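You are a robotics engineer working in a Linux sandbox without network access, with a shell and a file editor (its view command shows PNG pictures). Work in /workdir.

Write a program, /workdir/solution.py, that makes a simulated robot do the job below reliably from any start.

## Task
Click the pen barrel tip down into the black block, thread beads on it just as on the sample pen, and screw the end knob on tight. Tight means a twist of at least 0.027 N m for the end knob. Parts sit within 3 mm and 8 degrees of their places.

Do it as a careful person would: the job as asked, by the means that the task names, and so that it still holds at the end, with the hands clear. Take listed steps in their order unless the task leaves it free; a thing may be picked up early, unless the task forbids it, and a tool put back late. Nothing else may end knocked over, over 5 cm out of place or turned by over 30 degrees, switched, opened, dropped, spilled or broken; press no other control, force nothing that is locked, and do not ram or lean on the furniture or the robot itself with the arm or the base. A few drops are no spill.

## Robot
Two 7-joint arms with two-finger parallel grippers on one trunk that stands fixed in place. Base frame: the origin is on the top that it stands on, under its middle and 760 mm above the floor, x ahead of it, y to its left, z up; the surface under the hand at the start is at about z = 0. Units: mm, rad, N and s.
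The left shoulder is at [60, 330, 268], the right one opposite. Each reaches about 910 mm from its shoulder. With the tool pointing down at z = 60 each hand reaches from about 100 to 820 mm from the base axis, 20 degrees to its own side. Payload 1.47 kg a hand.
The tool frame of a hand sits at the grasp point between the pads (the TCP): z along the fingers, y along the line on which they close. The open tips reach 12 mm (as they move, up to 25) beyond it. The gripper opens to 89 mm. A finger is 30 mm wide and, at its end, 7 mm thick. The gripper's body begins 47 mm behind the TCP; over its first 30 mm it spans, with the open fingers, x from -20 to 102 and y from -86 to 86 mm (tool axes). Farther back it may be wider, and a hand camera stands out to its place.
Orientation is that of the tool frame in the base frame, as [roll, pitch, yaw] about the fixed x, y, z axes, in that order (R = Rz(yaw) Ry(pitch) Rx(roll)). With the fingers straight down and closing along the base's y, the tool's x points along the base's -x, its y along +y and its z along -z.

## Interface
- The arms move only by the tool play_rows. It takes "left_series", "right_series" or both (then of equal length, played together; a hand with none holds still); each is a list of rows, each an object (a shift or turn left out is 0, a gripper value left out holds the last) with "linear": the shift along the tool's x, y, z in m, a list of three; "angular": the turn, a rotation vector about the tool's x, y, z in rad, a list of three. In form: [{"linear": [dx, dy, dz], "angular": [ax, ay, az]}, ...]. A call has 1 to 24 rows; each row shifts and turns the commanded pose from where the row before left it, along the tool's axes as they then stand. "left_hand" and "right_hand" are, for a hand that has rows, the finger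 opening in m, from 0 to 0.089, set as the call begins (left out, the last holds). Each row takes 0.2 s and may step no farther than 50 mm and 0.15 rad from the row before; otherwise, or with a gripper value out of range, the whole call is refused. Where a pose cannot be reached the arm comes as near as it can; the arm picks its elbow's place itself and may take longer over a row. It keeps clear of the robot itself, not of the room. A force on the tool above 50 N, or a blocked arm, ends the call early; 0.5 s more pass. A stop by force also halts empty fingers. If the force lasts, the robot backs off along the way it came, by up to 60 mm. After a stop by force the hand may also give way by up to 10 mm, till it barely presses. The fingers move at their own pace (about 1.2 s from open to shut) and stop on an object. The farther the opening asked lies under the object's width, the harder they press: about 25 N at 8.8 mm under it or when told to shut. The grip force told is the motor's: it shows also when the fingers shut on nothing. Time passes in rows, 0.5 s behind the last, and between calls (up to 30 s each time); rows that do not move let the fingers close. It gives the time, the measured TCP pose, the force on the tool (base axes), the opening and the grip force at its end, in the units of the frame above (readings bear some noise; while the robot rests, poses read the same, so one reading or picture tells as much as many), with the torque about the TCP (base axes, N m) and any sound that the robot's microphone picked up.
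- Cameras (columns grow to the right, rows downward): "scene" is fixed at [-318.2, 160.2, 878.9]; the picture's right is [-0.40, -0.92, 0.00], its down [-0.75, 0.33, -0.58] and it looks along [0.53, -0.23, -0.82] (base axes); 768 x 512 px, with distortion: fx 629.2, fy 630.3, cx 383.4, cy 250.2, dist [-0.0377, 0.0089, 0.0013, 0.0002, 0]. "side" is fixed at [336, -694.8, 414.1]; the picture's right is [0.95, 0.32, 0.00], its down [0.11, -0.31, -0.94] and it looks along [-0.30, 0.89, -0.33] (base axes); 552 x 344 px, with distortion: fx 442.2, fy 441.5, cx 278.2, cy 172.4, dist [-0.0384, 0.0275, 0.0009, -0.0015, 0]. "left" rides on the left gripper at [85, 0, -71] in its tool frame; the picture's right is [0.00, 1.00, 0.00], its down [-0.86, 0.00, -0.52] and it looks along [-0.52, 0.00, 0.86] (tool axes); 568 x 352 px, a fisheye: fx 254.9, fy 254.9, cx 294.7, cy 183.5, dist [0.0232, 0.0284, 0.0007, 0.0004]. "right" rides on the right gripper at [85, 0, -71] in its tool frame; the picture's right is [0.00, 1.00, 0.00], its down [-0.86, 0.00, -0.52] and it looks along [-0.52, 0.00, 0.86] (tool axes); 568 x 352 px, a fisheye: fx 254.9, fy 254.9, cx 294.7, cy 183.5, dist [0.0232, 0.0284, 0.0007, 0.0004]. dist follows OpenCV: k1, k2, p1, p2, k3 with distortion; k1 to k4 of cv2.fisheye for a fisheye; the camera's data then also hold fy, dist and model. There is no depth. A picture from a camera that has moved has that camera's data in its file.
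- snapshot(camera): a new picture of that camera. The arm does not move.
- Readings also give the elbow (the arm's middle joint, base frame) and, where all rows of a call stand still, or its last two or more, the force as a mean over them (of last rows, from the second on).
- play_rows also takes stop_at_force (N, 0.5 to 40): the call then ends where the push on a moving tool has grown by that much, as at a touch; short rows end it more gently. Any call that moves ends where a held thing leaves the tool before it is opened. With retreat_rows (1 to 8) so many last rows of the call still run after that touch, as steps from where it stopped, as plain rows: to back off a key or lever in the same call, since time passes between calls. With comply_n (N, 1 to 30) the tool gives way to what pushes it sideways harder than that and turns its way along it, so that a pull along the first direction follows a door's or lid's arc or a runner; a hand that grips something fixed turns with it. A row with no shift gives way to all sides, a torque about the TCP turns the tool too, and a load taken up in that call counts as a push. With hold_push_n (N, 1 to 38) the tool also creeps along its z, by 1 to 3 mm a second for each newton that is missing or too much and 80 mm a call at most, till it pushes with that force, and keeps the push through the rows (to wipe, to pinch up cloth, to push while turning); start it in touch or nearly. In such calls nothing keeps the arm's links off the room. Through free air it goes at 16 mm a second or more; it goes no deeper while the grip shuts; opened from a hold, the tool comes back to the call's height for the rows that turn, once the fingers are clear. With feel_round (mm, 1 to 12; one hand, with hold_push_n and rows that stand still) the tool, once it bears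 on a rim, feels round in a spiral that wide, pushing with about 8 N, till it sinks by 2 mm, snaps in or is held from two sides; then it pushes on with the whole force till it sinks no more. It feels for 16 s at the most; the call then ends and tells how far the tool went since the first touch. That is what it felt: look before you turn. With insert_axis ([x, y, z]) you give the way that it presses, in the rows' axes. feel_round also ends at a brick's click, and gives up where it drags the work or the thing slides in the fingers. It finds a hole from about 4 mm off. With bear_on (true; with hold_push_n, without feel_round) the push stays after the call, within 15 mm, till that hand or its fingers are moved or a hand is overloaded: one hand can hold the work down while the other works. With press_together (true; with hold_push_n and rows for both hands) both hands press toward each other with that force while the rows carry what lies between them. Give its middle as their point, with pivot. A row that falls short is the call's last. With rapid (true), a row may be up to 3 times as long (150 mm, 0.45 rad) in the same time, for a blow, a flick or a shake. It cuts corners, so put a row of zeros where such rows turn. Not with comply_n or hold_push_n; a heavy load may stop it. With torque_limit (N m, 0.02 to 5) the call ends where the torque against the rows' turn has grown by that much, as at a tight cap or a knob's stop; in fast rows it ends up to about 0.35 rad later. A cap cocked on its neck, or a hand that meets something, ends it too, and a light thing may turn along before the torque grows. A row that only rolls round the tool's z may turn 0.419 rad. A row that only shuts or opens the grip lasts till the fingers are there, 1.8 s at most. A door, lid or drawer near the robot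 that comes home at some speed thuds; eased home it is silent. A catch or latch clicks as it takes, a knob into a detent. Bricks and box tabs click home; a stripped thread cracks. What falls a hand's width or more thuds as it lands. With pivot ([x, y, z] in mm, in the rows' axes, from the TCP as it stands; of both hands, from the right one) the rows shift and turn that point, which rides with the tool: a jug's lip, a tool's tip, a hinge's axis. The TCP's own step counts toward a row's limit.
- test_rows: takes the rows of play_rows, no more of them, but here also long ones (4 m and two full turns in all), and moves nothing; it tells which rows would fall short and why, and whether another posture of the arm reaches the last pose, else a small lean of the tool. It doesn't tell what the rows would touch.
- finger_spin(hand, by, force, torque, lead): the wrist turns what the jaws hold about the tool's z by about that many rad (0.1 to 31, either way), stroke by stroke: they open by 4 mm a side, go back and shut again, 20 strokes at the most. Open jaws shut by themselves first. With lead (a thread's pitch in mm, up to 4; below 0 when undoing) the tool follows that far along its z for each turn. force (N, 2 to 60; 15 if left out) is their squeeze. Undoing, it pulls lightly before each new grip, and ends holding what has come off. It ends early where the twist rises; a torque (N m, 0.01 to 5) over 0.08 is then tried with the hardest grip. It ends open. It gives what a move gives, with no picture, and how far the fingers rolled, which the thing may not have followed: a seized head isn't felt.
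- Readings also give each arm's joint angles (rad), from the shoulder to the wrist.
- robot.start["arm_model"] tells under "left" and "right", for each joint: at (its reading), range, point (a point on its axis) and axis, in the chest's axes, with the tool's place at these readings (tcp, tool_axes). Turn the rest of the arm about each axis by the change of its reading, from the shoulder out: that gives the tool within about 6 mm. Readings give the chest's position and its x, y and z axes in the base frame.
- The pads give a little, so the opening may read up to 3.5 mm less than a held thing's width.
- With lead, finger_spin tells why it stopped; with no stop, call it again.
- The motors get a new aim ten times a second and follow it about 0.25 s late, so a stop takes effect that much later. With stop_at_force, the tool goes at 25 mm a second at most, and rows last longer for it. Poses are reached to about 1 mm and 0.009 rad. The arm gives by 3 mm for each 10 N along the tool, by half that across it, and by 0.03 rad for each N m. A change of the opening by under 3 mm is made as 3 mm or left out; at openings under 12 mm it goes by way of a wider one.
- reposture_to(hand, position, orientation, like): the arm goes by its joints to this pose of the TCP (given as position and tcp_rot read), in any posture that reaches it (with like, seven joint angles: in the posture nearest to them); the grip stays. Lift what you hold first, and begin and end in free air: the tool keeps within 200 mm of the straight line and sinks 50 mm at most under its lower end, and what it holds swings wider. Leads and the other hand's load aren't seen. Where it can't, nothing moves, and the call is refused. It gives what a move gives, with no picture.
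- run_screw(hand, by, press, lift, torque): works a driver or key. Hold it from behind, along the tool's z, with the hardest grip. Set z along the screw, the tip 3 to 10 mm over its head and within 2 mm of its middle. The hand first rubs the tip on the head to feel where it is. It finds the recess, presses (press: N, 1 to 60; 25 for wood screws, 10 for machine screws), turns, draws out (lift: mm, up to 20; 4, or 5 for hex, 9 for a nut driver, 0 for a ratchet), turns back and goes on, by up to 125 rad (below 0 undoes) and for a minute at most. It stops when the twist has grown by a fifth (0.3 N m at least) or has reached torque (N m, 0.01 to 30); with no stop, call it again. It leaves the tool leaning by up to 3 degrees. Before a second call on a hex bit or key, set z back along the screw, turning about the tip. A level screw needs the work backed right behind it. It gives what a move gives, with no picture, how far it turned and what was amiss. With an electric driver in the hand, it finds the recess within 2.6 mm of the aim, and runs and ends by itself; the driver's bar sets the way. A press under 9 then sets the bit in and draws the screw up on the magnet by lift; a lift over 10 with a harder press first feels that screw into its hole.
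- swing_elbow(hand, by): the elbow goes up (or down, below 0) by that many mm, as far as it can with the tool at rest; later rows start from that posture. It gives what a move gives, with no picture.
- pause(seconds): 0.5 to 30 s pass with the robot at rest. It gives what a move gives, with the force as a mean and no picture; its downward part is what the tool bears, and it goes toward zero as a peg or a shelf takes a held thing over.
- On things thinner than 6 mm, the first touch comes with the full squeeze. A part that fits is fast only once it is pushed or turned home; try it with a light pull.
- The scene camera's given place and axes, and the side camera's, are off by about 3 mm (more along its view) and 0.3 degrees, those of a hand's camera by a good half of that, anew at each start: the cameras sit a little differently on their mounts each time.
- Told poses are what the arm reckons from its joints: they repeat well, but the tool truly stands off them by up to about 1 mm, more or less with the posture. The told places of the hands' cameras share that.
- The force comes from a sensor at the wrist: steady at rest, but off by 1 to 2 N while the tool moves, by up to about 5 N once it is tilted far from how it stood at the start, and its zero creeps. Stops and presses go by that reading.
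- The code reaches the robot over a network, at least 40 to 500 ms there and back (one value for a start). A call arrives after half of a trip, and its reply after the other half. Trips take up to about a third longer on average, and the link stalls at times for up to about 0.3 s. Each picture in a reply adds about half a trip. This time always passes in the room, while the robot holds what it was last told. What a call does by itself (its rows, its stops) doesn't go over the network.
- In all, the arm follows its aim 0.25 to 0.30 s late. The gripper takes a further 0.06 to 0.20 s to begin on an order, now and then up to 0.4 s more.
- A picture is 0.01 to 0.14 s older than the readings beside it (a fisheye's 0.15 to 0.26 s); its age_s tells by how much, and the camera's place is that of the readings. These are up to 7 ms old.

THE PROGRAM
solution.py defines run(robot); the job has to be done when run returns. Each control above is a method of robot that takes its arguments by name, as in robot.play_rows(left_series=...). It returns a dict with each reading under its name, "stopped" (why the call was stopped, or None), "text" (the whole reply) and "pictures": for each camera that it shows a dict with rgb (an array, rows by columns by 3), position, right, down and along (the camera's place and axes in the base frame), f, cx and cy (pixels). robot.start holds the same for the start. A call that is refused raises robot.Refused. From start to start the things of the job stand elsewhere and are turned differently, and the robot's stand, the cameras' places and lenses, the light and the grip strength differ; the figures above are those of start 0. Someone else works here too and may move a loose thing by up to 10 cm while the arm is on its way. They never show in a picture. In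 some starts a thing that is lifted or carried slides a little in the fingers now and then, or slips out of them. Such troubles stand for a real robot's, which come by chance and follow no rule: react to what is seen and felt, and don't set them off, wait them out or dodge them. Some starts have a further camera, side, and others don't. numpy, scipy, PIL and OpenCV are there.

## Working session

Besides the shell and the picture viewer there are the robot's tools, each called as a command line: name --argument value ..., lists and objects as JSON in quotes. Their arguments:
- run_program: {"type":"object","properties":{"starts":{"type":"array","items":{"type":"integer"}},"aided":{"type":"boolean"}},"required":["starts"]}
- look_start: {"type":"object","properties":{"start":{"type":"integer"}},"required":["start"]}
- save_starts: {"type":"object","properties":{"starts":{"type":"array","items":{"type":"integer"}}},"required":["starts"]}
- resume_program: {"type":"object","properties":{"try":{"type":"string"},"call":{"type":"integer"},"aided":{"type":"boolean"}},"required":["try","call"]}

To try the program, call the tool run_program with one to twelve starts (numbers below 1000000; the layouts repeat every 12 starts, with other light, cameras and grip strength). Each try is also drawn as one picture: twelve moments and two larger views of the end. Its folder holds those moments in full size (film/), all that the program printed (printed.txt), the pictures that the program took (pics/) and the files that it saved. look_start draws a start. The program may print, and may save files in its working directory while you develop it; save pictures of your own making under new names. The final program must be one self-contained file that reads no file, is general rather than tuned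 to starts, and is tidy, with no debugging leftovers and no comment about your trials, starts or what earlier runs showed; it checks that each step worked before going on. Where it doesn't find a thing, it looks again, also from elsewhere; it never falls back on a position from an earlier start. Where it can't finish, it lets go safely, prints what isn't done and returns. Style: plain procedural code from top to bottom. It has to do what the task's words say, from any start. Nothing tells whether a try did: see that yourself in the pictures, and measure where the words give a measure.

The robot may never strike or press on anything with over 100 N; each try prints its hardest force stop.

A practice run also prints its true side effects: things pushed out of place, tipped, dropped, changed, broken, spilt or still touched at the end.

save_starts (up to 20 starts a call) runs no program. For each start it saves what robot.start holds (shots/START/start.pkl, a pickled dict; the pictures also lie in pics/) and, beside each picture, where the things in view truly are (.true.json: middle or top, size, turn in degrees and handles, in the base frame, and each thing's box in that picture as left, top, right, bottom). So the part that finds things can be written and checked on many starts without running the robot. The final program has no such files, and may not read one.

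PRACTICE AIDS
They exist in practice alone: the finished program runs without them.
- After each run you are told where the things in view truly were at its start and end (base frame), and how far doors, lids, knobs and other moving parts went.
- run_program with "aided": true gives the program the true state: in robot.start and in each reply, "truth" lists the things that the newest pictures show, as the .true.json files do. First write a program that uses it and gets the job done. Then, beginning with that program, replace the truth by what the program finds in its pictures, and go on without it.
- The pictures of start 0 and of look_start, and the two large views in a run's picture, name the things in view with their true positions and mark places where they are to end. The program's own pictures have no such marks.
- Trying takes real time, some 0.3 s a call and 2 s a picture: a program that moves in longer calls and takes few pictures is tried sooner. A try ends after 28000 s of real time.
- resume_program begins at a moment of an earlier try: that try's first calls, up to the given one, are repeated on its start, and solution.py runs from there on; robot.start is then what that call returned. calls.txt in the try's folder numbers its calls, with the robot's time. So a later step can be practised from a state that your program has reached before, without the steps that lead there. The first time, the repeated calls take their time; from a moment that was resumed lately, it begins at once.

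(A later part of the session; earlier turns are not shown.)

```bash
cd /workdir; ls; wc -l src/*.py dev/*.py; cat mk.sh; cat src/a_head.py src/b_kin.py src/c_move.py
```

```text
__pycache__
cam.py
dev
mk.sh
mont.py
pics
runs
shots
solution.py
src
start0
v
   19 src/a_head.py
  145 src/b_kin.py
  213 src/c_move.py
   76 src/d_see.py
   17 src/e_mount.py
   85 src/f_parts.py
  105 src/g_things.py
   19 src/h_rod.py
   49 src/i_read.py
   52 src/j_barrel.py
   35 src/k_loose.py
  107 src/l_look.py
   35 dev/base.py
   40 dev/data.py
   25 dev/dbg.py
   27 dev/e1.py
   19 dev/e10.py
   44 dev/e2.py
   44 dev/e3.py
   34 dev/e4.py
   40 dev/e5.py
   91 dev/e6.py
  169 dev/e7.py
   26 dev/e8.py
  116 dev/e9.py
   37 dev/hook.py
   46 dev/kin0.py
   25 dev/lib.py
   13 dev/ov.py
   34 dev/p1.py
   19 dev/p2.py
    5 dev/p3.py
    6 dev/s1.py
 1817 total
#!/bin/bash
cd /workdir; cat src/*.py "$@" > solution.py; python3 -m py_compile solution.py
"""Assemble a beaded pen: seat the barrel in the block, thread the beads as on the sample, screw the knob on.

Lengths are in mm and in the base frame unless a name says otherwise; azimuths and leans are in degrees.
"""
import cv2
import numpy as np
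from scipy import ndimage
from scipy.optimize import linear_sum_assignment
from scipy.spatial.transform import Rotation

UP = np.array([0.0, 0.0, 1.0])
OTHER = {"left": "right", "right": "left"}
SIDE = {"left": 1.0, "right": -1.0}


class Trouble(Exception):
    """A step cannot be done."""


# ---------------------------------------------------------------- arm geometry

# Joint places of the right arm stretched straight up, from its shoulder; the left arm is its mirror image.
JOINTS = np.array([[0, 0, 0], [0, 0, 0], [0, 0, 293], [52.5, 0, 293],
                   [-25, 0, 635.5], [-25, 0, 635.5], [-101, 0, 732.5]])
TCP_STRETCHED = np.array([-101, 0, 882.3])
JOINT_LOW = np.array([-3.054, -2.024, -3.054, -0.052, -3.054, -1.658, -3.054])
JOINT_HIGH = np.array([3.054, 2.059, 3.054, 3.159, 3.054, 3.106, 3.054])
TIP = 25.0  # how far the nearly shut fingers reach past the TCP

# Balls that cover the links: link, x, y, z, radius.
LINK_BALLS = np.array([
    [1, 0, 0, -110, 44], [1, 0, -10, -60, 45], [1, 0, -22, 0, 46],
    [2, 0, 25, 0, 47], [2, 0, 76, 0, 48], [2, 0, 78, 55, 48], [2, 0, 76, 108, 48], [2, 0, 38, 108, 47],
    [2, 0, 0, 108, 48], [2, 0, 0, 150, 47],
    [3, 0, 0, 190, 47], [3, 12, 5, 240, 47], [3, 52.5, 15, 293, 46],
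    [4, 52.5, -30, 293, 44], [4, 52.5, -72, 293, 42], [4, 25, -72, 335, 42], [4, -10, -68, 380, 42],
    [4, -25, -30, 400, 42], [4, -25, 0, 410, 42], [4, -25, 0, 450, 40],
    [5, -25, 0, 490, 40], [5, -25, -20, 525, 40], [5, -25, -55, 560, 36], [5, -25, -68, 600, 34],
    [5, -25, -62, 635.5, 38],
    [6, -25, -15, 635.5, 40], [6, -25, 12, 635.5, 38], [6, -63, 0, 630, 42], [6, -101, 0, 625, 40],
    [6, -65, 0, 665, 38], [6, -101, 0, 665, 39], [6, -101, 0, 700, 39]])
# Balls that cover the gripper and its camera, in the tool frame: x, y, z, radius.
HAND_BALLS = np.array(
    [[0, 0, -160, 39], [0, 47, -163, 10], [0, -47, -163, 10], [0, 16, -125, 37], [0, -16, -125, 37],
     [2, 20, -95, 33], [2, -20, -95, 33], [5, 26, -64, 28], [5, -26, -64, 28], [5, 0, -64, 27],
     [-40, 0, -88, 21], [-40, 0, -104, 21], [93, 0, -78, 21], [70, 0, -98, 10], [52, 0, -110, 10]], float)


def hand_balls(gap):
    """The gripper's balls with the fingers at this opening."""
    half = gap / 2
    back = 12 * (gap / 89) ** 2
    knuckle = 50 + 0.3 * gap
    one = [[0, knuckle, -42, 9], [0, half + 26, -25, 11], [0, half + 10, -25, 14]]
    one += [[x, half + 7, z - back, 8] for x in (-8, 8) for z in (-4, 7)]
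    one += [[x, half + 3.5, TIP - 4 - back, 4.5] for x in (-11, 0, 11)]
    one = np.array(one, float)
    return np.vstack([HAND_BALLS, one, one * [1, -1, 1, 1]])


def link_frames(hand, q):
    """Rotation and shift of each link against the stretched arm, for joint angles of shape (..., 7)."""
    q = np.asarray(q, float)
    rot = np.broadcast_to(np.eye(3), q.shape[:-1] + (3, 3))
    shift = np.broadcast_to([60, 330 * SIDE[hand], 268.0], q.shape[:-1] + (3,))
    rots, shifts = [rot], [shift]
    for i in range(7):
        c, s = np.cos(q[..., i]), np.sin(q[..., i])
        turn = np.zeros(rot.shape)
        if i % 2 == 0:
            s = -SIDE[hand] * s
            turn[..., 0, 0], turn[..., 0, 1], turn[..., 1, 0], turn[..., 1, 1], turn[..., 2, 2] = c, -s, s, c, 1
        else:
            turn[..., 0, 0], turn[..., 0, 2], turn[..., 2, 0], turn[..., 2, 2], turn[..., 1, 1] = c, s, -s, c, 1
        new = rot @ turn
        shift = shift + (rot - new) @ JOINTS[i]
        rot = new
        rots.append(rot)
        shifts.append(shift)
    return np.stack(rots, -3), np.stack(shifts, -2)


def tool_pose(hand, q):
    rots, shifts = link_frames(hand, q)
    return rots[..., 7, :, :] @ TCP_STRETCHED + shifts[..., 7, :], rots[..., 7, :, :] * [-1, -1, 1]


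def solve_joints(hand, q, place, axes, rounds=25):
    """The joint angles nearest to q that give a tool pose, as the arm itself picks them, and the miss in mm."""
    q = np.array(q, float)
    spin = np.array([[0, 0, -SIDE[hand]] if i % 2 == 0 else [0, 1, 0] for i in range(7)])
    for _ in range(rounds + 1):
        rots, shifts = link_frames(hand, q)
        at = rots[..., 7, :, :] @ TCP_STRETCHED + shifts[..., 7, :]
        twist = axes @ np.swapaxes(rots[..., 7, :, :] * [-1, -1, 1], -1, -2)
        turn = Rotation.from_matrix(twist.reshape(-1, 3, 3)).as_rotvec().reshape(at.shape)
        error = np.concatenate([(place - at) / 300, turn], -1)
        miss = 300 * np.linalg.norm(error, axis=-1)
        if miss.max() < 0.05:
            break
        axis = np.einsum("...jab,jb->...ja", rots[..., :7, :, :], spin)
        point = np.einsum("...jab,jb->...ja", rots[..., :7, :, :], JOINTS) + shifts[..., :7, :]
        columns = np.concatenate([np.cross(axis, at[..., None, :] - point) / 300, axis], -1)
        gram = np.swapaxes(columns, -1, -2) @ columns + 1e-4 * np.eye(6)
        step = (columns @ np.linalg.solve(gram, error[..., None]))[..., 0]
        q += step / np.maximum(1, np.abs(step).max(-1, keepdims=True) / 0.3)
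    return q, miss


def arm_balls(hand, q, gap, load=None):
    """Centres and radii of the balls of an arm, its gripper and what it holds."""
    rots, shifts = link_frames(hand, q)
    link = LINK_BALLS[:, 0].astype(int)
    local = LINK_BALLS[:, 1:4] * [1, -SIDE[hand], 1]
    arm = np.einsum("...nab,nb->...na", rots[..., link, :, :], local) + shifts[..., link, :]
    tool = hand_balls(gap) if load is None else np.vstack([hand_balls(gap), load])
    held = np.einsum("...ab,nb->...na", rots[..., 7, :, :], tool[:, :3] * [-1, -1, 1] + TCP_STRETCHED)
    return np.concatenate([arm, held + shifts[..., 7:, :]], -2), np.concatenate([LINK_BALLS[:, 4], tool[:, 3]])


def post_distance(points, at, radius, top):
    """Distance from points to an upright cylinder that stands on the table."""
    out = np.hypot(points[..., 0] - at[0], points[..., 1] - at[1]) - radius
    over = points[..., 2] - top
    return np.hypot(np.maximum(out, 0), np.maximum(over, 0)) + np.minimum(np.maximum(out, over), 0)


def box_distance(points, middle, half, yaw=0.0):
    d = np.abs((points - middle) @ about_z(yaw)) - half
    return np.linalg.norm(np.maximum(d, 0), axis=-1) + np.minimum(d.max(-1), 0)


def trunk_distance(points):
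    """Distance from points to the mast, with its plate and foot, and to the feet of the arms."""
    lean = np.array([-0.235, 0, 0.972])
    d = points - [0, 0, 112]
    pole = np.linalg.norm(d - np.maximum(d @ lean, 0)[..., None] * lean, axis=-1) - 22
    parts = [pole, box_distance(points, [-20, 0, 102], [92, 28, 11]), post_distance(points, (0, 0), 51, 52),
             post_distance(points, (0, 0), 42, 92)]
    for y in (330, -330):
        parts.append(post_distance(points, (60, y), np.interp(points[..., 2], [10, 155], [63, 45]), 155))
        parts.append(box_distance(points, [0, y, 25], [40, 30, 25]))
    return np.min(parts, 0)


def about_z(degrees):
    return Rotation.from_euler("z", degrees, degrees=True).as_matrix()


def heading(degrees):
    return np.array([np.cos(np.radians(degrees)), np.sin(np.radians(degrees)), 0.0])


def azimuth(v):
    return np.degrees(np.arctan2(v[1], v[0]))


def tool_axes(toward, lean=0.0):
    """Fingers down, the camera's side toward an azimuth, the hand leaning over to that side."""
    c, s = np.cos(np.radians(lean)), np.sin(np.radians(lean))
    x, z = heading(toward) * c - UP * s, -heading(toward) * s - UP * c
    return np.stack([x, np.cross(z, x), z], 1)


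# ---------------------------------------------------------------- planning and moving

NOW = {}    # the newest readings
ROOM = {}   # name: (middle, half sizes, yaw) of the things that the arms keep clear of
LOAD = {}   # hand: balls of what it holds, in the tool frame
PARK = np.array([-1.57, 0.1, 1.0, 1.7, 0, 1.4, 1.5])  # a posture out of the other arm's way


def note(reply):
    NOW.update({key: value for key, value in reply.items() if key != "pictures"})
    return reply


def pose(hand):
    return np.array(NOW[hand + "_position"], float), Rotation.from_euler("xyz", NOW[hand + "_tcp_rot"]).as_matrix()


def joints(hand):
    return np.array(NOW[hand + "_joint angles"], float)


def gap(hand):
    return NOW[hand + "_finger_gap"]


def clearance(hand, q, opening, spare=(), other=None):
    """The least room that an arm has in postures q, with less asked of the fingers; they may touch things named in spare."""
    points, radii = arm_balls(hand, q, opening, LOAD.get(hand))
    link = np.concatenate([LINK_BALLS[:, 0], np.full(len(radii) - len(LINK_BALLS), 7)])
    slim = np.arange(len(radii)) >= len(LINK_BALLS) + len(HAND_BALLS)
    room = np.where(link >= 3, trunk_distance(points) - radii + 8 * slim, 999)
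    room = np.minimum(room, np.where(slim, 999, points[..., 2] - radii - np.where(link < 7, 60, 15)))
    clutter = np.maximum(np.abs(points[..., 1]) - 420, points[..., 0] - 640) > 0
    room = np.minimum(room, np.where(clutter, points[..., 2] - radii - 280, 999))
    for name, box in ROOM.items():
        room = np.minimum(room, box_distance(points, *box) - radii + 5 * (link == 7) + (999 if name in spare else 8) * slim)
    least = room.min(-1)
    if other is None:
        other = (joints(OTHER[hand]), gap(OTHER[hand]))
    far_points, far_radii = arm_balls(OTHER[hand], *other, LOAD.get(OTHER[hand]))
    far_points, far_radii = far_points.astype(np.float32), far_radii.astype(np.float32)
    outer = points[..., link >= 3, :].astype(np.float32)
    apart = (outer ** 2).sum(-1)[..., None] + (far_points ** 2).sum(-1) - 2 * outer @ far_points.T
    apart = (np.sqrt(np.maximum(apart, 0)) - far_radii).min(-1) - radii[link >= 3]
    own = np.linalg.norm(points[..., link >= 6, None, :] - points[..., None, link <= 2, :], axis=-1)
    own = (own - radii[link <= 2]).min(-1) - radii[link >= 6]
    return np.minimum(least, np.minimum(apart.min(-1) - 10, own.min(-1)))


def joint_room(q):
    return np.minimum(q - JOINT_LOW, JOINT_HIGH - q).min(-1)


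def first_guesses(hand, place, axes):
    """Rough postures for a tool pose, with the elbow swung various ways."""
    wrist = place - 247 * axes[:, 2] - [60, 330 * SIDE[hand], 268]
    face = -SIDE[hand] * np.arctan2(wrist[1], wrist[0])
    guesses = [[face + swing, bend, roll, 1.9, 0, 1.2, 0] for swing, bend, roll in
               [(0, 0.2, 0), (-0.6, 0.4, 0.7), (-1.1, 0.7, 1.3), (-1.6, 0.5, 1.8), (0.6, 0.4, -0.7),
                (0.6, -0.5, -0.5), (-0.6, -0.5, 0.5), (-1.4, -0.4, 1.4), (-2.2, 0.3, 2.2)]]
    guesses = np.array(guesses, float)
    _, now = tool_pose(hand, guesses)
    level = Rotation.from_matrix(np.swapaxes(now, 1, 2) @ axes).as_quat()
    spin = 2 * np.arctan2(level[:, 2], level[:, 3])
    guesses[:, 6] = (-SIDE[hand] * spin + np.pi) % (2 * np.pi) - np.pi
    return guesses


def plan(hand, ways, opening, spare=(), enough=30.0, other=None):
    """Rate ways (lists of tool poses), each from several postures. Gives (score, way's index, first posture), best first."""
    q = np.concatenate([first_guesses(hand, *way[0]) for way in ways])
    which = np.repeat(np.arange(len(ways)), len(q) // len(ways))
    places = np.array([[p for p, _ in way] for way in ways], float)[which]
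    axes = np.array([[a for _, a in way] for way in ways])[which]
    q, miss = solve_joints(hand, q, places[:, 0], axes[:, 0], 40)
    q = (q + np.pi) % (2 * np.pi) - np.pi
    keep = (miss < 1) & (joint_room(q) > 0.1)
    if not keep.any():
        return []
    q, which, places, axes = q[keep], which[keep], places[keep], axes[keep]
    first = q.copy()
    score = np.minimum(clearance(hand, q, opening, spare, other), enough)
    slack = joint_room(q)
    for k in range(1, places.shape[1]):
        turn = Rotation.from_matrix(np.swapaxes(axes[:, k - 1], 1, 2) @ axes[:, k]).as_rotvec()
        shift = places[:, k] - places[:, k - 1]
        count = int(max(np.linalg.norm(shift, axis=1).max() / 30, np.linalg.norm(turn, axis=1).max() / 0.15)) + 1
        for part in np.arange(1, count + 1) / count:
            q, miss = solve_joints(hand, q, places[:, k - 1] + part * shift,
                                   axes[:, k - 1] @ Rotation.from_rotvec(part * turn).as_matrix(), 3)
            score = np.minimum(score, clearance(hand, q, opening, spare, other) - miss)
            slack = np.minimum(slack, joint_room(q))
    score -= 200 * np.maximum(0.2 - slack, 0) + np.abs(q - first).max(1) + 0.5 * np.abs(first - joints(hand)).max(1)
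    return [(score[i], which[i], first[i]) for i in np.argsort(-score)]


def rows_between(start, end, step=40.0, turn=0.14):
    (p0, a0), (p1, a1) = start, end
    spin = Rotation.from_matrix(a0.T @ a1).as_rotvec()
    count = int(max(np.linalg.norm(p1 - p0) / step, np.linalg.norm(spin) / turn)) + 1
    return [{"linear": ((p1 - p0) @ a0 @ Rotation.from_rotvec(spin * k / count).as_matrix() / count / 1000).tolist(),
             "angular": (spin / count).tolist()} for k in range(count)]


def play(robot, hand, rows, opening=None, **more):
    """Play rows on one hand; gives the reason for an early end, or None."""
    if opening is not None:
        more[hand + "_hand"] = opening / 1000
    for k in range(0, len(rows), 24):
        reply = note(robot.play_rows(**{hand + "_series": rows[k:k + 24]}, **more))
        if reply["stopped"]:
            return reply["stopped"]
    return None


def move(robot, hand, place, axes=None, step=40.0, **more):
    """Move the tool along a straight line."""
    start = pose(hand)
    end = (np.asarray(place, float), start[1] if axes is None else axes)
    return play(robot, hand, rows_between(start, end, step), **more)


def shift(robot, hand, by, **more):
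    return move(robot, hand, pose(hand)[0] + by, **more)


def settle(robot, hand, place, axes, **more):
    """Come down to a pose in two legs: the arm ignores very short moves, so the second leg takes out the first's miss."""
    return move(robot, hand, place + 3 * UP, axes, **more) or move(robot, hand, place, axes, **more)


def set_fingers(robot, hand, opening):
    play(robot, hand, [{}], opening)


def reposture(robot, hand, goal, depth=0):
    """Go straight by the joints, in legs short enough that the tool swings little."""
    start = joints(hand)
    places, axes = tool_pose(hand, np.linspace(start, goal, 9))
    swing = np.linalg.norm(places - np.linspace(places[0], places[-1], 9), axis=1).max()
    if swing < 120 and places[:, 2].min() > min(places[0, 2], places[-1, 2]) - 30:
        try:
            return note(robot.reposture_to(hand=hand, position=places[-1].tolist(), like=list(map(float, goal)),
                                           orientation=Rotation.from_matrix(axes[-1]).as_euler("xyz").tolist()))["stopped"]
        except robot.Refused:
            pass
    if depth == 3:
        return "no way"
    return reposture(robot, hand, (start + goal) / 2, depth + 1) or reposture(robot, hand, goal, depth + 1)


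def route_room(hand, stops):
    """The least room along a route through postures."""
    q = np.concatenate([np.linspace(a, b, int(np.abs(b - a).max() / 0.07) + 2) for a, b in zip(stops, stops[1:])])
    lowest = tool_pose(hand, q)[0][:, 2]
    return min(clearance(hand, q, gap(hand)).min(), 30 + lowest.min() - min(lowest[0], lowest[-1], 200),
               30 + 300 * (joint_room(q).min() - 0.05))


def travel(robot, hand, goal):
    """Take the arm to a posture, by a detour if the direct way is not clear."""
    start, goal = joints(hand), np.asarray(goal, float)
    wanted = min(24, clearance(hand, np.array([start, goal]), gap(hand)).min() - 1)
    routes = [[start, goal]]
    between = np.linspace(start, goal, 4)
    places, axes = tool_pose(hand, between)
    line = np.linspace(places[0], places[-1], 4)[1:3]
    for out in ([0, 0, 0], [0, 0, 60], [70, 0, 40], [140, 0, 60], [70, 0, 130], [220, 0, 100]):
        vias, _ = solve_joints(hand, between[1:3], line + out, axes[1:3])
        routes.append([start, *vias, goal])
    chance = np.random.default_rng(0)
    routes += [[start, (start + goal) / 2 + chance.normal(0, 0.35, 7), goal] for _ in range(120)]
    best, most = None, -np.inf
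    for route in routes:
        room = route_room(hand, route)
        if room > most:
            best, most = route, room
        if room >= wanted:
            break
    if most < min(wanted, 8):
        return "no way"
    for stop in best[1:]:
        stopped = reposture(robot, hand, stop)
        if stopped:
            return stopped
    return None


def arrived(hand, place, axes, within=3.0):
    at, now = pose(hand)
    return np.linalg.norm(at - place) < within and Rotation.from_matrix(now.T @ axes).magnitude() < 0.04


def go(robot, hand, ways, spare=(), least=12.0):
    """Take a hand to the start of the best of some ways, and give that way; None if there is none."""
    for score, which, posture in plan(hand, ways, gap(hand), spare)[:5]:
        if score >= least and not travel(robot, hand, posture) and arrived(hand, *ways[which][0], within=10):
            log('go', hand, 'score %.0f az %.0f' % (score, azimuth(ways[which][0][1][:, 0])))  #DEV
            return ways[which]
    log('go', hand, 'NO WAY', [round(r[0]) for r in plan(hand, ways, gap(hand), spare)[:5]])  #DEV
    return None


def park(robot, hand):
    if np.abs(joints(hand) - PARK).max() > 0.1 and travel(robot, hand, PARK):
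        raise Trouble(f"the {hand} arm cannot get out of the way")


def touch_down(robot, hand, most, force=2.0):
    """Go down slowly until the hand meets something, and tell whether it did."""
    return move(robot, hand, pose(hand)[0] - most * UP, step=1.2, stop_at_force=force) is not None
```

```bash
cd /workdir; cat src/d_see.py src/e_mount.py src/f_parts.py src/g_things.py
```

```text
# ---------------------------------------------------------------- pictures

MOUNT = {}  # hand: place and axes of its camera in the tool frame


def make_view(picture, place, axes, mount, opening=89.0):
    """A hand camera's picture, in Lab colours, with the camera's pose."""
    rgb = np.asarray(picture["rgb"], np.float32) / 255
    return {"lab": cv2.cvtColor(rgb, cv2.COLOR_RGB2Lab), "eye": place + axes @ mount[0], "axes": axes @ mount[1],
            "focus": np.array([picture["f"], picture["fy"]]), "middle": np.array([picture["cx"], picture["cy"]]),
            "dist": picture["dist"], "gap": opening}


def project(view, points):
    d = (points - view["eye"]) @ view["axes"]
    out = np.maximum(np.hypot(d[..., 0], d[..., 1]), 1e-9)
    angle = np.arctan2(out, d[..., 2])
    return d[..., :2] * (angle * np.polyval([*view["dist"][::-1], 1], angle ** 2) / out)[..., None] * view["focus"] + view["middle"]


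def colours(view, pixels):
    """Lab colours at pixel places of any shape."""
    flat = np.asarray(pixels, np.float32).reshape(-1, 2)
    padded = np.pad(flat, ((0, -len(flat) % 1024), (0, 0))).reshape(-1, 1024, 2)
    found = cv2.remap(view["lab"], padded, None, cv2.INTER_LINEAR, borderMode=cv2.BORDER_REPLICATE)
    return found.reshape(-1, 3)[:len(flat)].reshape(np.shape(pixels)[:-1] + (3,))


def unit(v):
    return v / np.maximum(np.linalg.norm(v, axis=-1, keepdims=True), 1e-9)


def signed_root(values):
    return np.sign(values) * np.sqrt(np.abs(values))


def changes(view, points, along, reach=1.0):
    """How the colour changes across an outline (from its right to its left) and along it, at each of its points."""
    at = project(view, points)
    step = reach * unit(project(view, points + 0.05 * along) - at)
    return [colours(view, at + d) - colours(view, at - d) for d in (step[..., ::-1] * [1, -1], step)]


def edge(view, points, along, reach=1.0):
    """How plainly an edge of any colour follows an outline."""
    across, lengthwise = (np.sqrt(np.linalg.norm(c, axis=-1)) for c in changes(view, points, along, reach))
    return (across - lengthwise).mean(-1)


def dark_edge(view, points, along, reach=1.0):
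    """How plainly an outline has something dark to its right."""
    return signed_root(changes(view, points, along, reach)[0][..., 0]).mean(-1)


def lines(segments, spacing):
    """Points along straight segments, and their directions."""
    points, along = [], []
    for a, b in np.asarray(segments, float):
        length = np.linalg.norm(b - a)
        count = max(int(length / spacing), 1)
        points.append(a + np.outer((np.arange(count) + 0.5) / count, b - a))
        along.append(np.tile((b - a) / length, (count, 1)))
    return np.concatenate(points), np.concatenate(along)


def search(rate, start, span, step, rounds=3):
    """The best values within span of start, by ever finer grids, and their rating; rate takes rows of values."""
    best, span, step = (np.array(v, float) for v in np.broadcast_arrays(start, span, step))
    for _ in range(rounds + 1):
        ranges = [b + d * np.arange(-round(s / d), round(s / d) + 1) for b, s, d in zip(best, span, step)]
        tries = np.stack(np.meshgrid(*ranges, indexing="ij"), -1).reshape(-1, len(best))
        ratings = np.concatenate([rate(tries[k:k + 1500]) for k in range(0, len(tries), 1500)])
        best, span, step = tries[ratings.argmax()], np.minimum(span, step), step / 2
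    return best, ratings.max()


# The outline of one wide open finger as its hand's camera sees it, in the tool frame.
FINGER_OUTLINE = np.array([
    [[15, 46.4, 10.7], [15, 52.0, 10.6]], [[15, 52.0, 11.3], [15, 52.2, -5.1]], [[10, 56.8, -1.5], [10, 56.9, -24.7]],
    [[-13.1, 44.4, 10.3], [13.5, 44.4, 10.4]], [[-14.1, 44.4, -24.2], [-14.1, 44.4, 8.7]],
    [[8, 65.3, -35.4], [8, 73.5, -43.6]]])


def find_mount(picture, place, axes):
    """Where a hand's camera truly sits, from the outline of the open fingers in its picture; and how clear that is."""
    told = (np.array(picture["position"]) - place) @ axes
    turn = Rotation.from_matrix(axes.T @ np.array([picture[k] for k in ("right", "down", "along")]).T).as_matrix()
    view = make_view(picture, np.zeros(3), np.eye(3), (told, turn))
    points, along = lines(np.concatenate([FINGER_OUTLINE, FINGER_OUTLINE[:, ::-1] * [1, -1, 1]]), 1.5)
    offset, rating = search(lambda offsets: dark_edge(view, points - offsets[:, None], along), np.zeros(3), 7, 1, 4)
    return (told + offset, turn), rating


# ---------------------------------------------------------------- seeing the small parts

# Radius and height of rings round each part, from its lower to its upper face.
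PROFILE = {"round": np.array([[5.4, -5.5], [6.6, -4], [7.4, -2], [7.7, 0], [7.4, 2], [6.6, 4], [5.4, 5.5]]),
           "spacer": np.array([[5.5, -2.75], [6.4, -1.2], [6.4, 1.2], [5.5, 2.75]]),
           "knob": np.array([[6.3, -6.5], [6.3, 4], [4.3, 6.5]])}
HALF = {kind: rings[-1, 1] for kind, rings in PROFILE.items()}
WIDTH = {kind: 2 * rings[:, 0].max() for kind, rings in PROFILE.items()}
BORE = 2.35
MAT_TOP = 6.0
WORST_MISFIT = 3.0


def circle(radius, axis, count=24):
    """Points of a circle about an axis, and its directions; seen from the axis' end, the inside is to the right."""
    u = unit(np.cross(axis, [0.48, 0.6, 0.64]))
    angles = np.linspace(0, 2 * np.pi, count, endpoint=False)[:, None]
    out = np.cos(angles) * u + np.sin(angles) * np.cross(u, axis)
    return radius * out, np.cross(out, axis)


def silhouette(kind, axis, to_eye, count=36):
    """The outline of a part about its middle, seen from a direction."""
    out, _ = circle(1, to_eye, 90)
    rise = out @ axis
    level = out - np.outer(rise, axis)
    radius, height = PROFILE[kind].T
    ring = np.argmax(np.outer(np.linalg.norm(level, axis=1), radius) + np.outer(rise, height), 1)
    corners = unit(level) * radius[ring, None] + np.outer(height[ring], axis)
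    corners = np.vstack([corners, corners[:1]])
    steps = np.diff(corners, axis=0)
    run = np.r_[0, np.cumsum(np.linalg.norm(steps - np.outer(steps @ to_eye, to_eye), axis=1))]
    points = np.stack([np.interp(np.arange(count) * run[-1] / count, run, corners[:, k]) for k in range(3)], 1)
    return points, unit(np.roll(points, -1, 0) - np.roll(points, 1, 0))


def part_signs(view, kind, middles, axis=UP):
    """How plainly a part's outline, the rim of its near face and its bore show, for parts at these middles."""
    to_eye = unit(view["eye"] - middles.mean(0))
    near = axis * np.sign(axis @ to_eye)
    points, along = silhouette(kind, axis, to_eye)
    outline = edge(view, middles[:, None] + points, along)
    faces = middles[:, None] + HALF[kind] * near
    points, along = circle(1, near)
    rim = edge(view, faces + points * PROFILE[kind][-1, 0], along)
    return np.stack([outline, rim, edge(view, faces + points * BORE, along)], -1)


def fit_part(views, kind, guess, span, axis=UP, plane=np.eye(3)[:2]):
    """The middle of a part within span of a guess, in the plane of two directions; and how plainly it shows."""
    weights = np.array([2, 1, kind != "knob"]) / (3 + (kind != "knob"))
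    step = min(np.linalg.norm(view["eye"] - guess) / view["focus"][0] for view in views)

    def rate(offsets):
        return np.mean([part_signs(view, kind, guess + offsets @ plane, axis) @ weights for view in views], 0)

    offset, rating = search(rate, [0, 0], span, step)
    return guess + offset @ plane, rating


def tint(lab):
    """A colour in terms that change little with the strength of the light."""
    lab = np.median(np.reshape(lab, (-1, 3)), 0)
    return np.array([20 * np.log(lab[0] + 16), *(100 * lab[1:] / (lab[0] + 16))])


def part_tint(views, middle):
    found = []
    for view in views:
        to_eye = unit(view["eye"] - middle)
        found.append(colours(view, project(view, middle + np.vstack([circle(r, to_eye, 16)[0] for r in (3, 4, 5)]))))
    return tint(found)


def roundness(view, points):
    """How plainly edges run round each place of a level 1 mm grid, at the distance of a part's outline."""
    lab = colours(view, project(view, points))
    slope = np.gradient(lab, axis=0) + 1j * np.gradient(lab, axis=1)
    grain = (slope ** 2).sum(-1) / ((np.abs(slope) ** 2).sum(-1) + 1) ** 0.75
    offsets = np.arange(-9, 10)[:, None] + 1j * np.arange(-9, 10)
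    ring = (np.abs(offsets) > 1) & (np.abs(offsets) < 8.5)
    kernel = ring * offsets ** 2 / np.maximum(np.abs(offsets), 1) ** 2 / ring.sum()
    return cv2.filter2D(grain.real, -1, kernel.real) + cv2.filter2D(grain.imag, -1, kernel.imag)


# ---------------------------------------------------------------- seeing the sample, the block and the barrel

BLOCK_HALF, BLOCK_TOP = 35.0, 48.0
SHOULDER, STACK_TOP, ROD_TOP = 97.5, 175.5, 181.0  # heights on a pen that stands in its holder


def lattice(xs, ys, z):
    """Points of a level grid, indexed by x and y."""
    return np.stack(np.meshgrid(xs, ys, [z], indexing="ij"), -1)[:, :, 0].astype(float)


def in_sight(view, points):
    """Whether points fall into the part of the picture that the gripper leaves free."""
    u, v = np.moveaxis(project(view, points) - view["middle"], -1, 0)
    rows, columns = view["lab"].shape[:2]
    between = np.abs(u) < (view["gap"] / 2 - 3) * 1.75
    beside = np.abs(u) > view["gap"] * 1.3 + 35
    free = (v < 18) | (between & (v < 140)) | (beside & (v < 85))
    return free & (v > 4 - view["middle"][1]) & (np.abs(u + view["middle"][0] - columns / 2) < columns / 2 - 4) & (np.hypot(u, v) < 280)


def peaks(ratings, size, count):
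    """Indices of the highest local maxima."""
    tops = np.argwhere(ratings == ndimage.maximum_filter(ratings, size))
    return [tuple(i) for i in tops[np.argsort(-ratings[tuple(tops.T)])][:count]]


def upright_pen_rating(views, feet):
    """How much a column over each foot stands out, and in the same colours, in the views that show it."""
    points = feet[:, None] + np.outer(np.arange(55, 176, 5.0), UP)
    middles, contrasts = [], []
    for view in views:
        across = unit(np.cross(points - view["eye"], UP))
        left, a, b, right = (colours(view, project(view, points + across * d)) for d in (-11, -3.5, 3.5, 11))
        middles.append((a + b) / 2)
        contrasts.append(np.sqrt(np.minimum(np.linalg.norm(a - left, axis=-1), np.linalg.norm(b - right, axis=-1))))
    sights = [in_sight(view, points) for view in views]
    pairs = [(np.minimum(contrasts[i], contrasts[k]) - 0.5 * np.sqrt(np.linalg.norm(middles[i] - middles[k], axis=-1)),
              sights[i] & sights[k]) for i in range(len(views)) for k in range(i)]
    return (sum(rating * both for rating, both in pairs) / np.maximum(sum(both for _, both in pairs), 1)).mean(-1)


def find_sample(views):
    """The foot of the upright sample pen, and how plainly it shows."""
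    feet = lattice(np.arange(-20, 400, 4), np.arange(-280, 280, 4), 0).reshape(-1, 3)
    feet = feet[trunk_distance(feet + 100 * UP) > 30]
    foot = feet[np.concatenate([upright_pen_rating(views, feet[k:k + 2000]) for k in range(0, len(feet), 2000)]).argmax()]
    offset, rating = search(lambda x: upright_pen_rating(views, foot + x @ np.eye(3)[:2]), [0, 0], 4, 1, 1)
    return foot + [*offset, 0], rating


def placed(points, poses):
    """Points turned about z and shifted, for rows of x, y, z and yaw."""
    turns = Rotation.from_euler("z", poses[:, 3:], degrees=True).as_matrix()
    return np.einsum("nab,mb->nma", turns, points) + poses[:, None, :3]


def hole_contrast(view, middles):
    points, along = circle(6.5, UP)
    return dark_edge(view, middles[:, None] + points, along, 1.5)


def fit_block(views, guess, span):
    """The middle of the block's top and its yaw, and how plainly the dark square and its hole show."""
    corners = BLOCK_HALF * np.array([[1, 1, 0], [1, -1, 0], [-1, -1, 0], [-1, 1, 0], [1, 1, 0]])
    points, along = lines(list(zip(corners, corners[1:])), 8)

    def rate(poses):
        total = 0
        for view in views:
            total += dark_edge(view, placed(points, poses), placed(along, poses * [0, 0, 0, 1]), 1.5)
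            total += hole_contrast(view, poses[:, :3])
        return total / len(views)

    best, rating = search(rate, [*guess[:2], BLOCK_TOP, 0], [span, span, 0, 45], [2, 2, 1, 5])
    return best[:3], best[3], rating


def find_block(views):
    points = lattice(np.arange(0, 380, 2), np.arange(-280, 280, 2), BLOCK_TOP)
    out = 2 * np.hypot(*np.mgrid[-15:16, -15:16])
    hole, top = out <= 4, (out >= 10) & (out <= 30)
    guesses = []
    for view in views:
        light = np.log(colours(view, project(view, points))[..., 0] + 8)
        inner, mean = (cv2.filter2D(light, -1, k / k.sum()) for k in (hole, top))
        spread = np.sqrt(np.maximum(cv2.filter2D(light ** 2, -1, top / top.sum()) - mean ** 2, 0))
        ratings = (mean - inner - 2 * spread - np.maximum(mean - 4, 0)) - 9 * ~in_sight(view, points) - 9 * (trunk_distance(points) < 25)
        guesses += [points[i] for i in peaks(ratings, 15, 2)]
    fits = [fit_block([view for view in views if in_sight(view, guess)] or views, guess, 4) for guess in guesses]
    return max(fits, key=lambda fit: fit[2])


def find_mats(views):
    """The middles of the largest grey patches on the table, best first."""
    points = lattice(np.arange(-150, 380, 4), np.arange(-330, 330, 4), 6)
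    grey = seen = 0
    for view in views:
        lab, sight = colours(view, project(view, points)), in_sight(view, points)
        grey += sight * (np.hypot(lab[..., 1], lab[..., 2]) < 0.27 * (lab[..., 0] + 16)) * (lab[..., 0] > 33)
        seen += sight
    share = (grey / np.maximum(seen, 1)) ** 2 * (trunk_distance(points) > 0)
    return [points[i] for i in peaks(ndimage.gaussian_filter(share, 10), 15, 3)]
```

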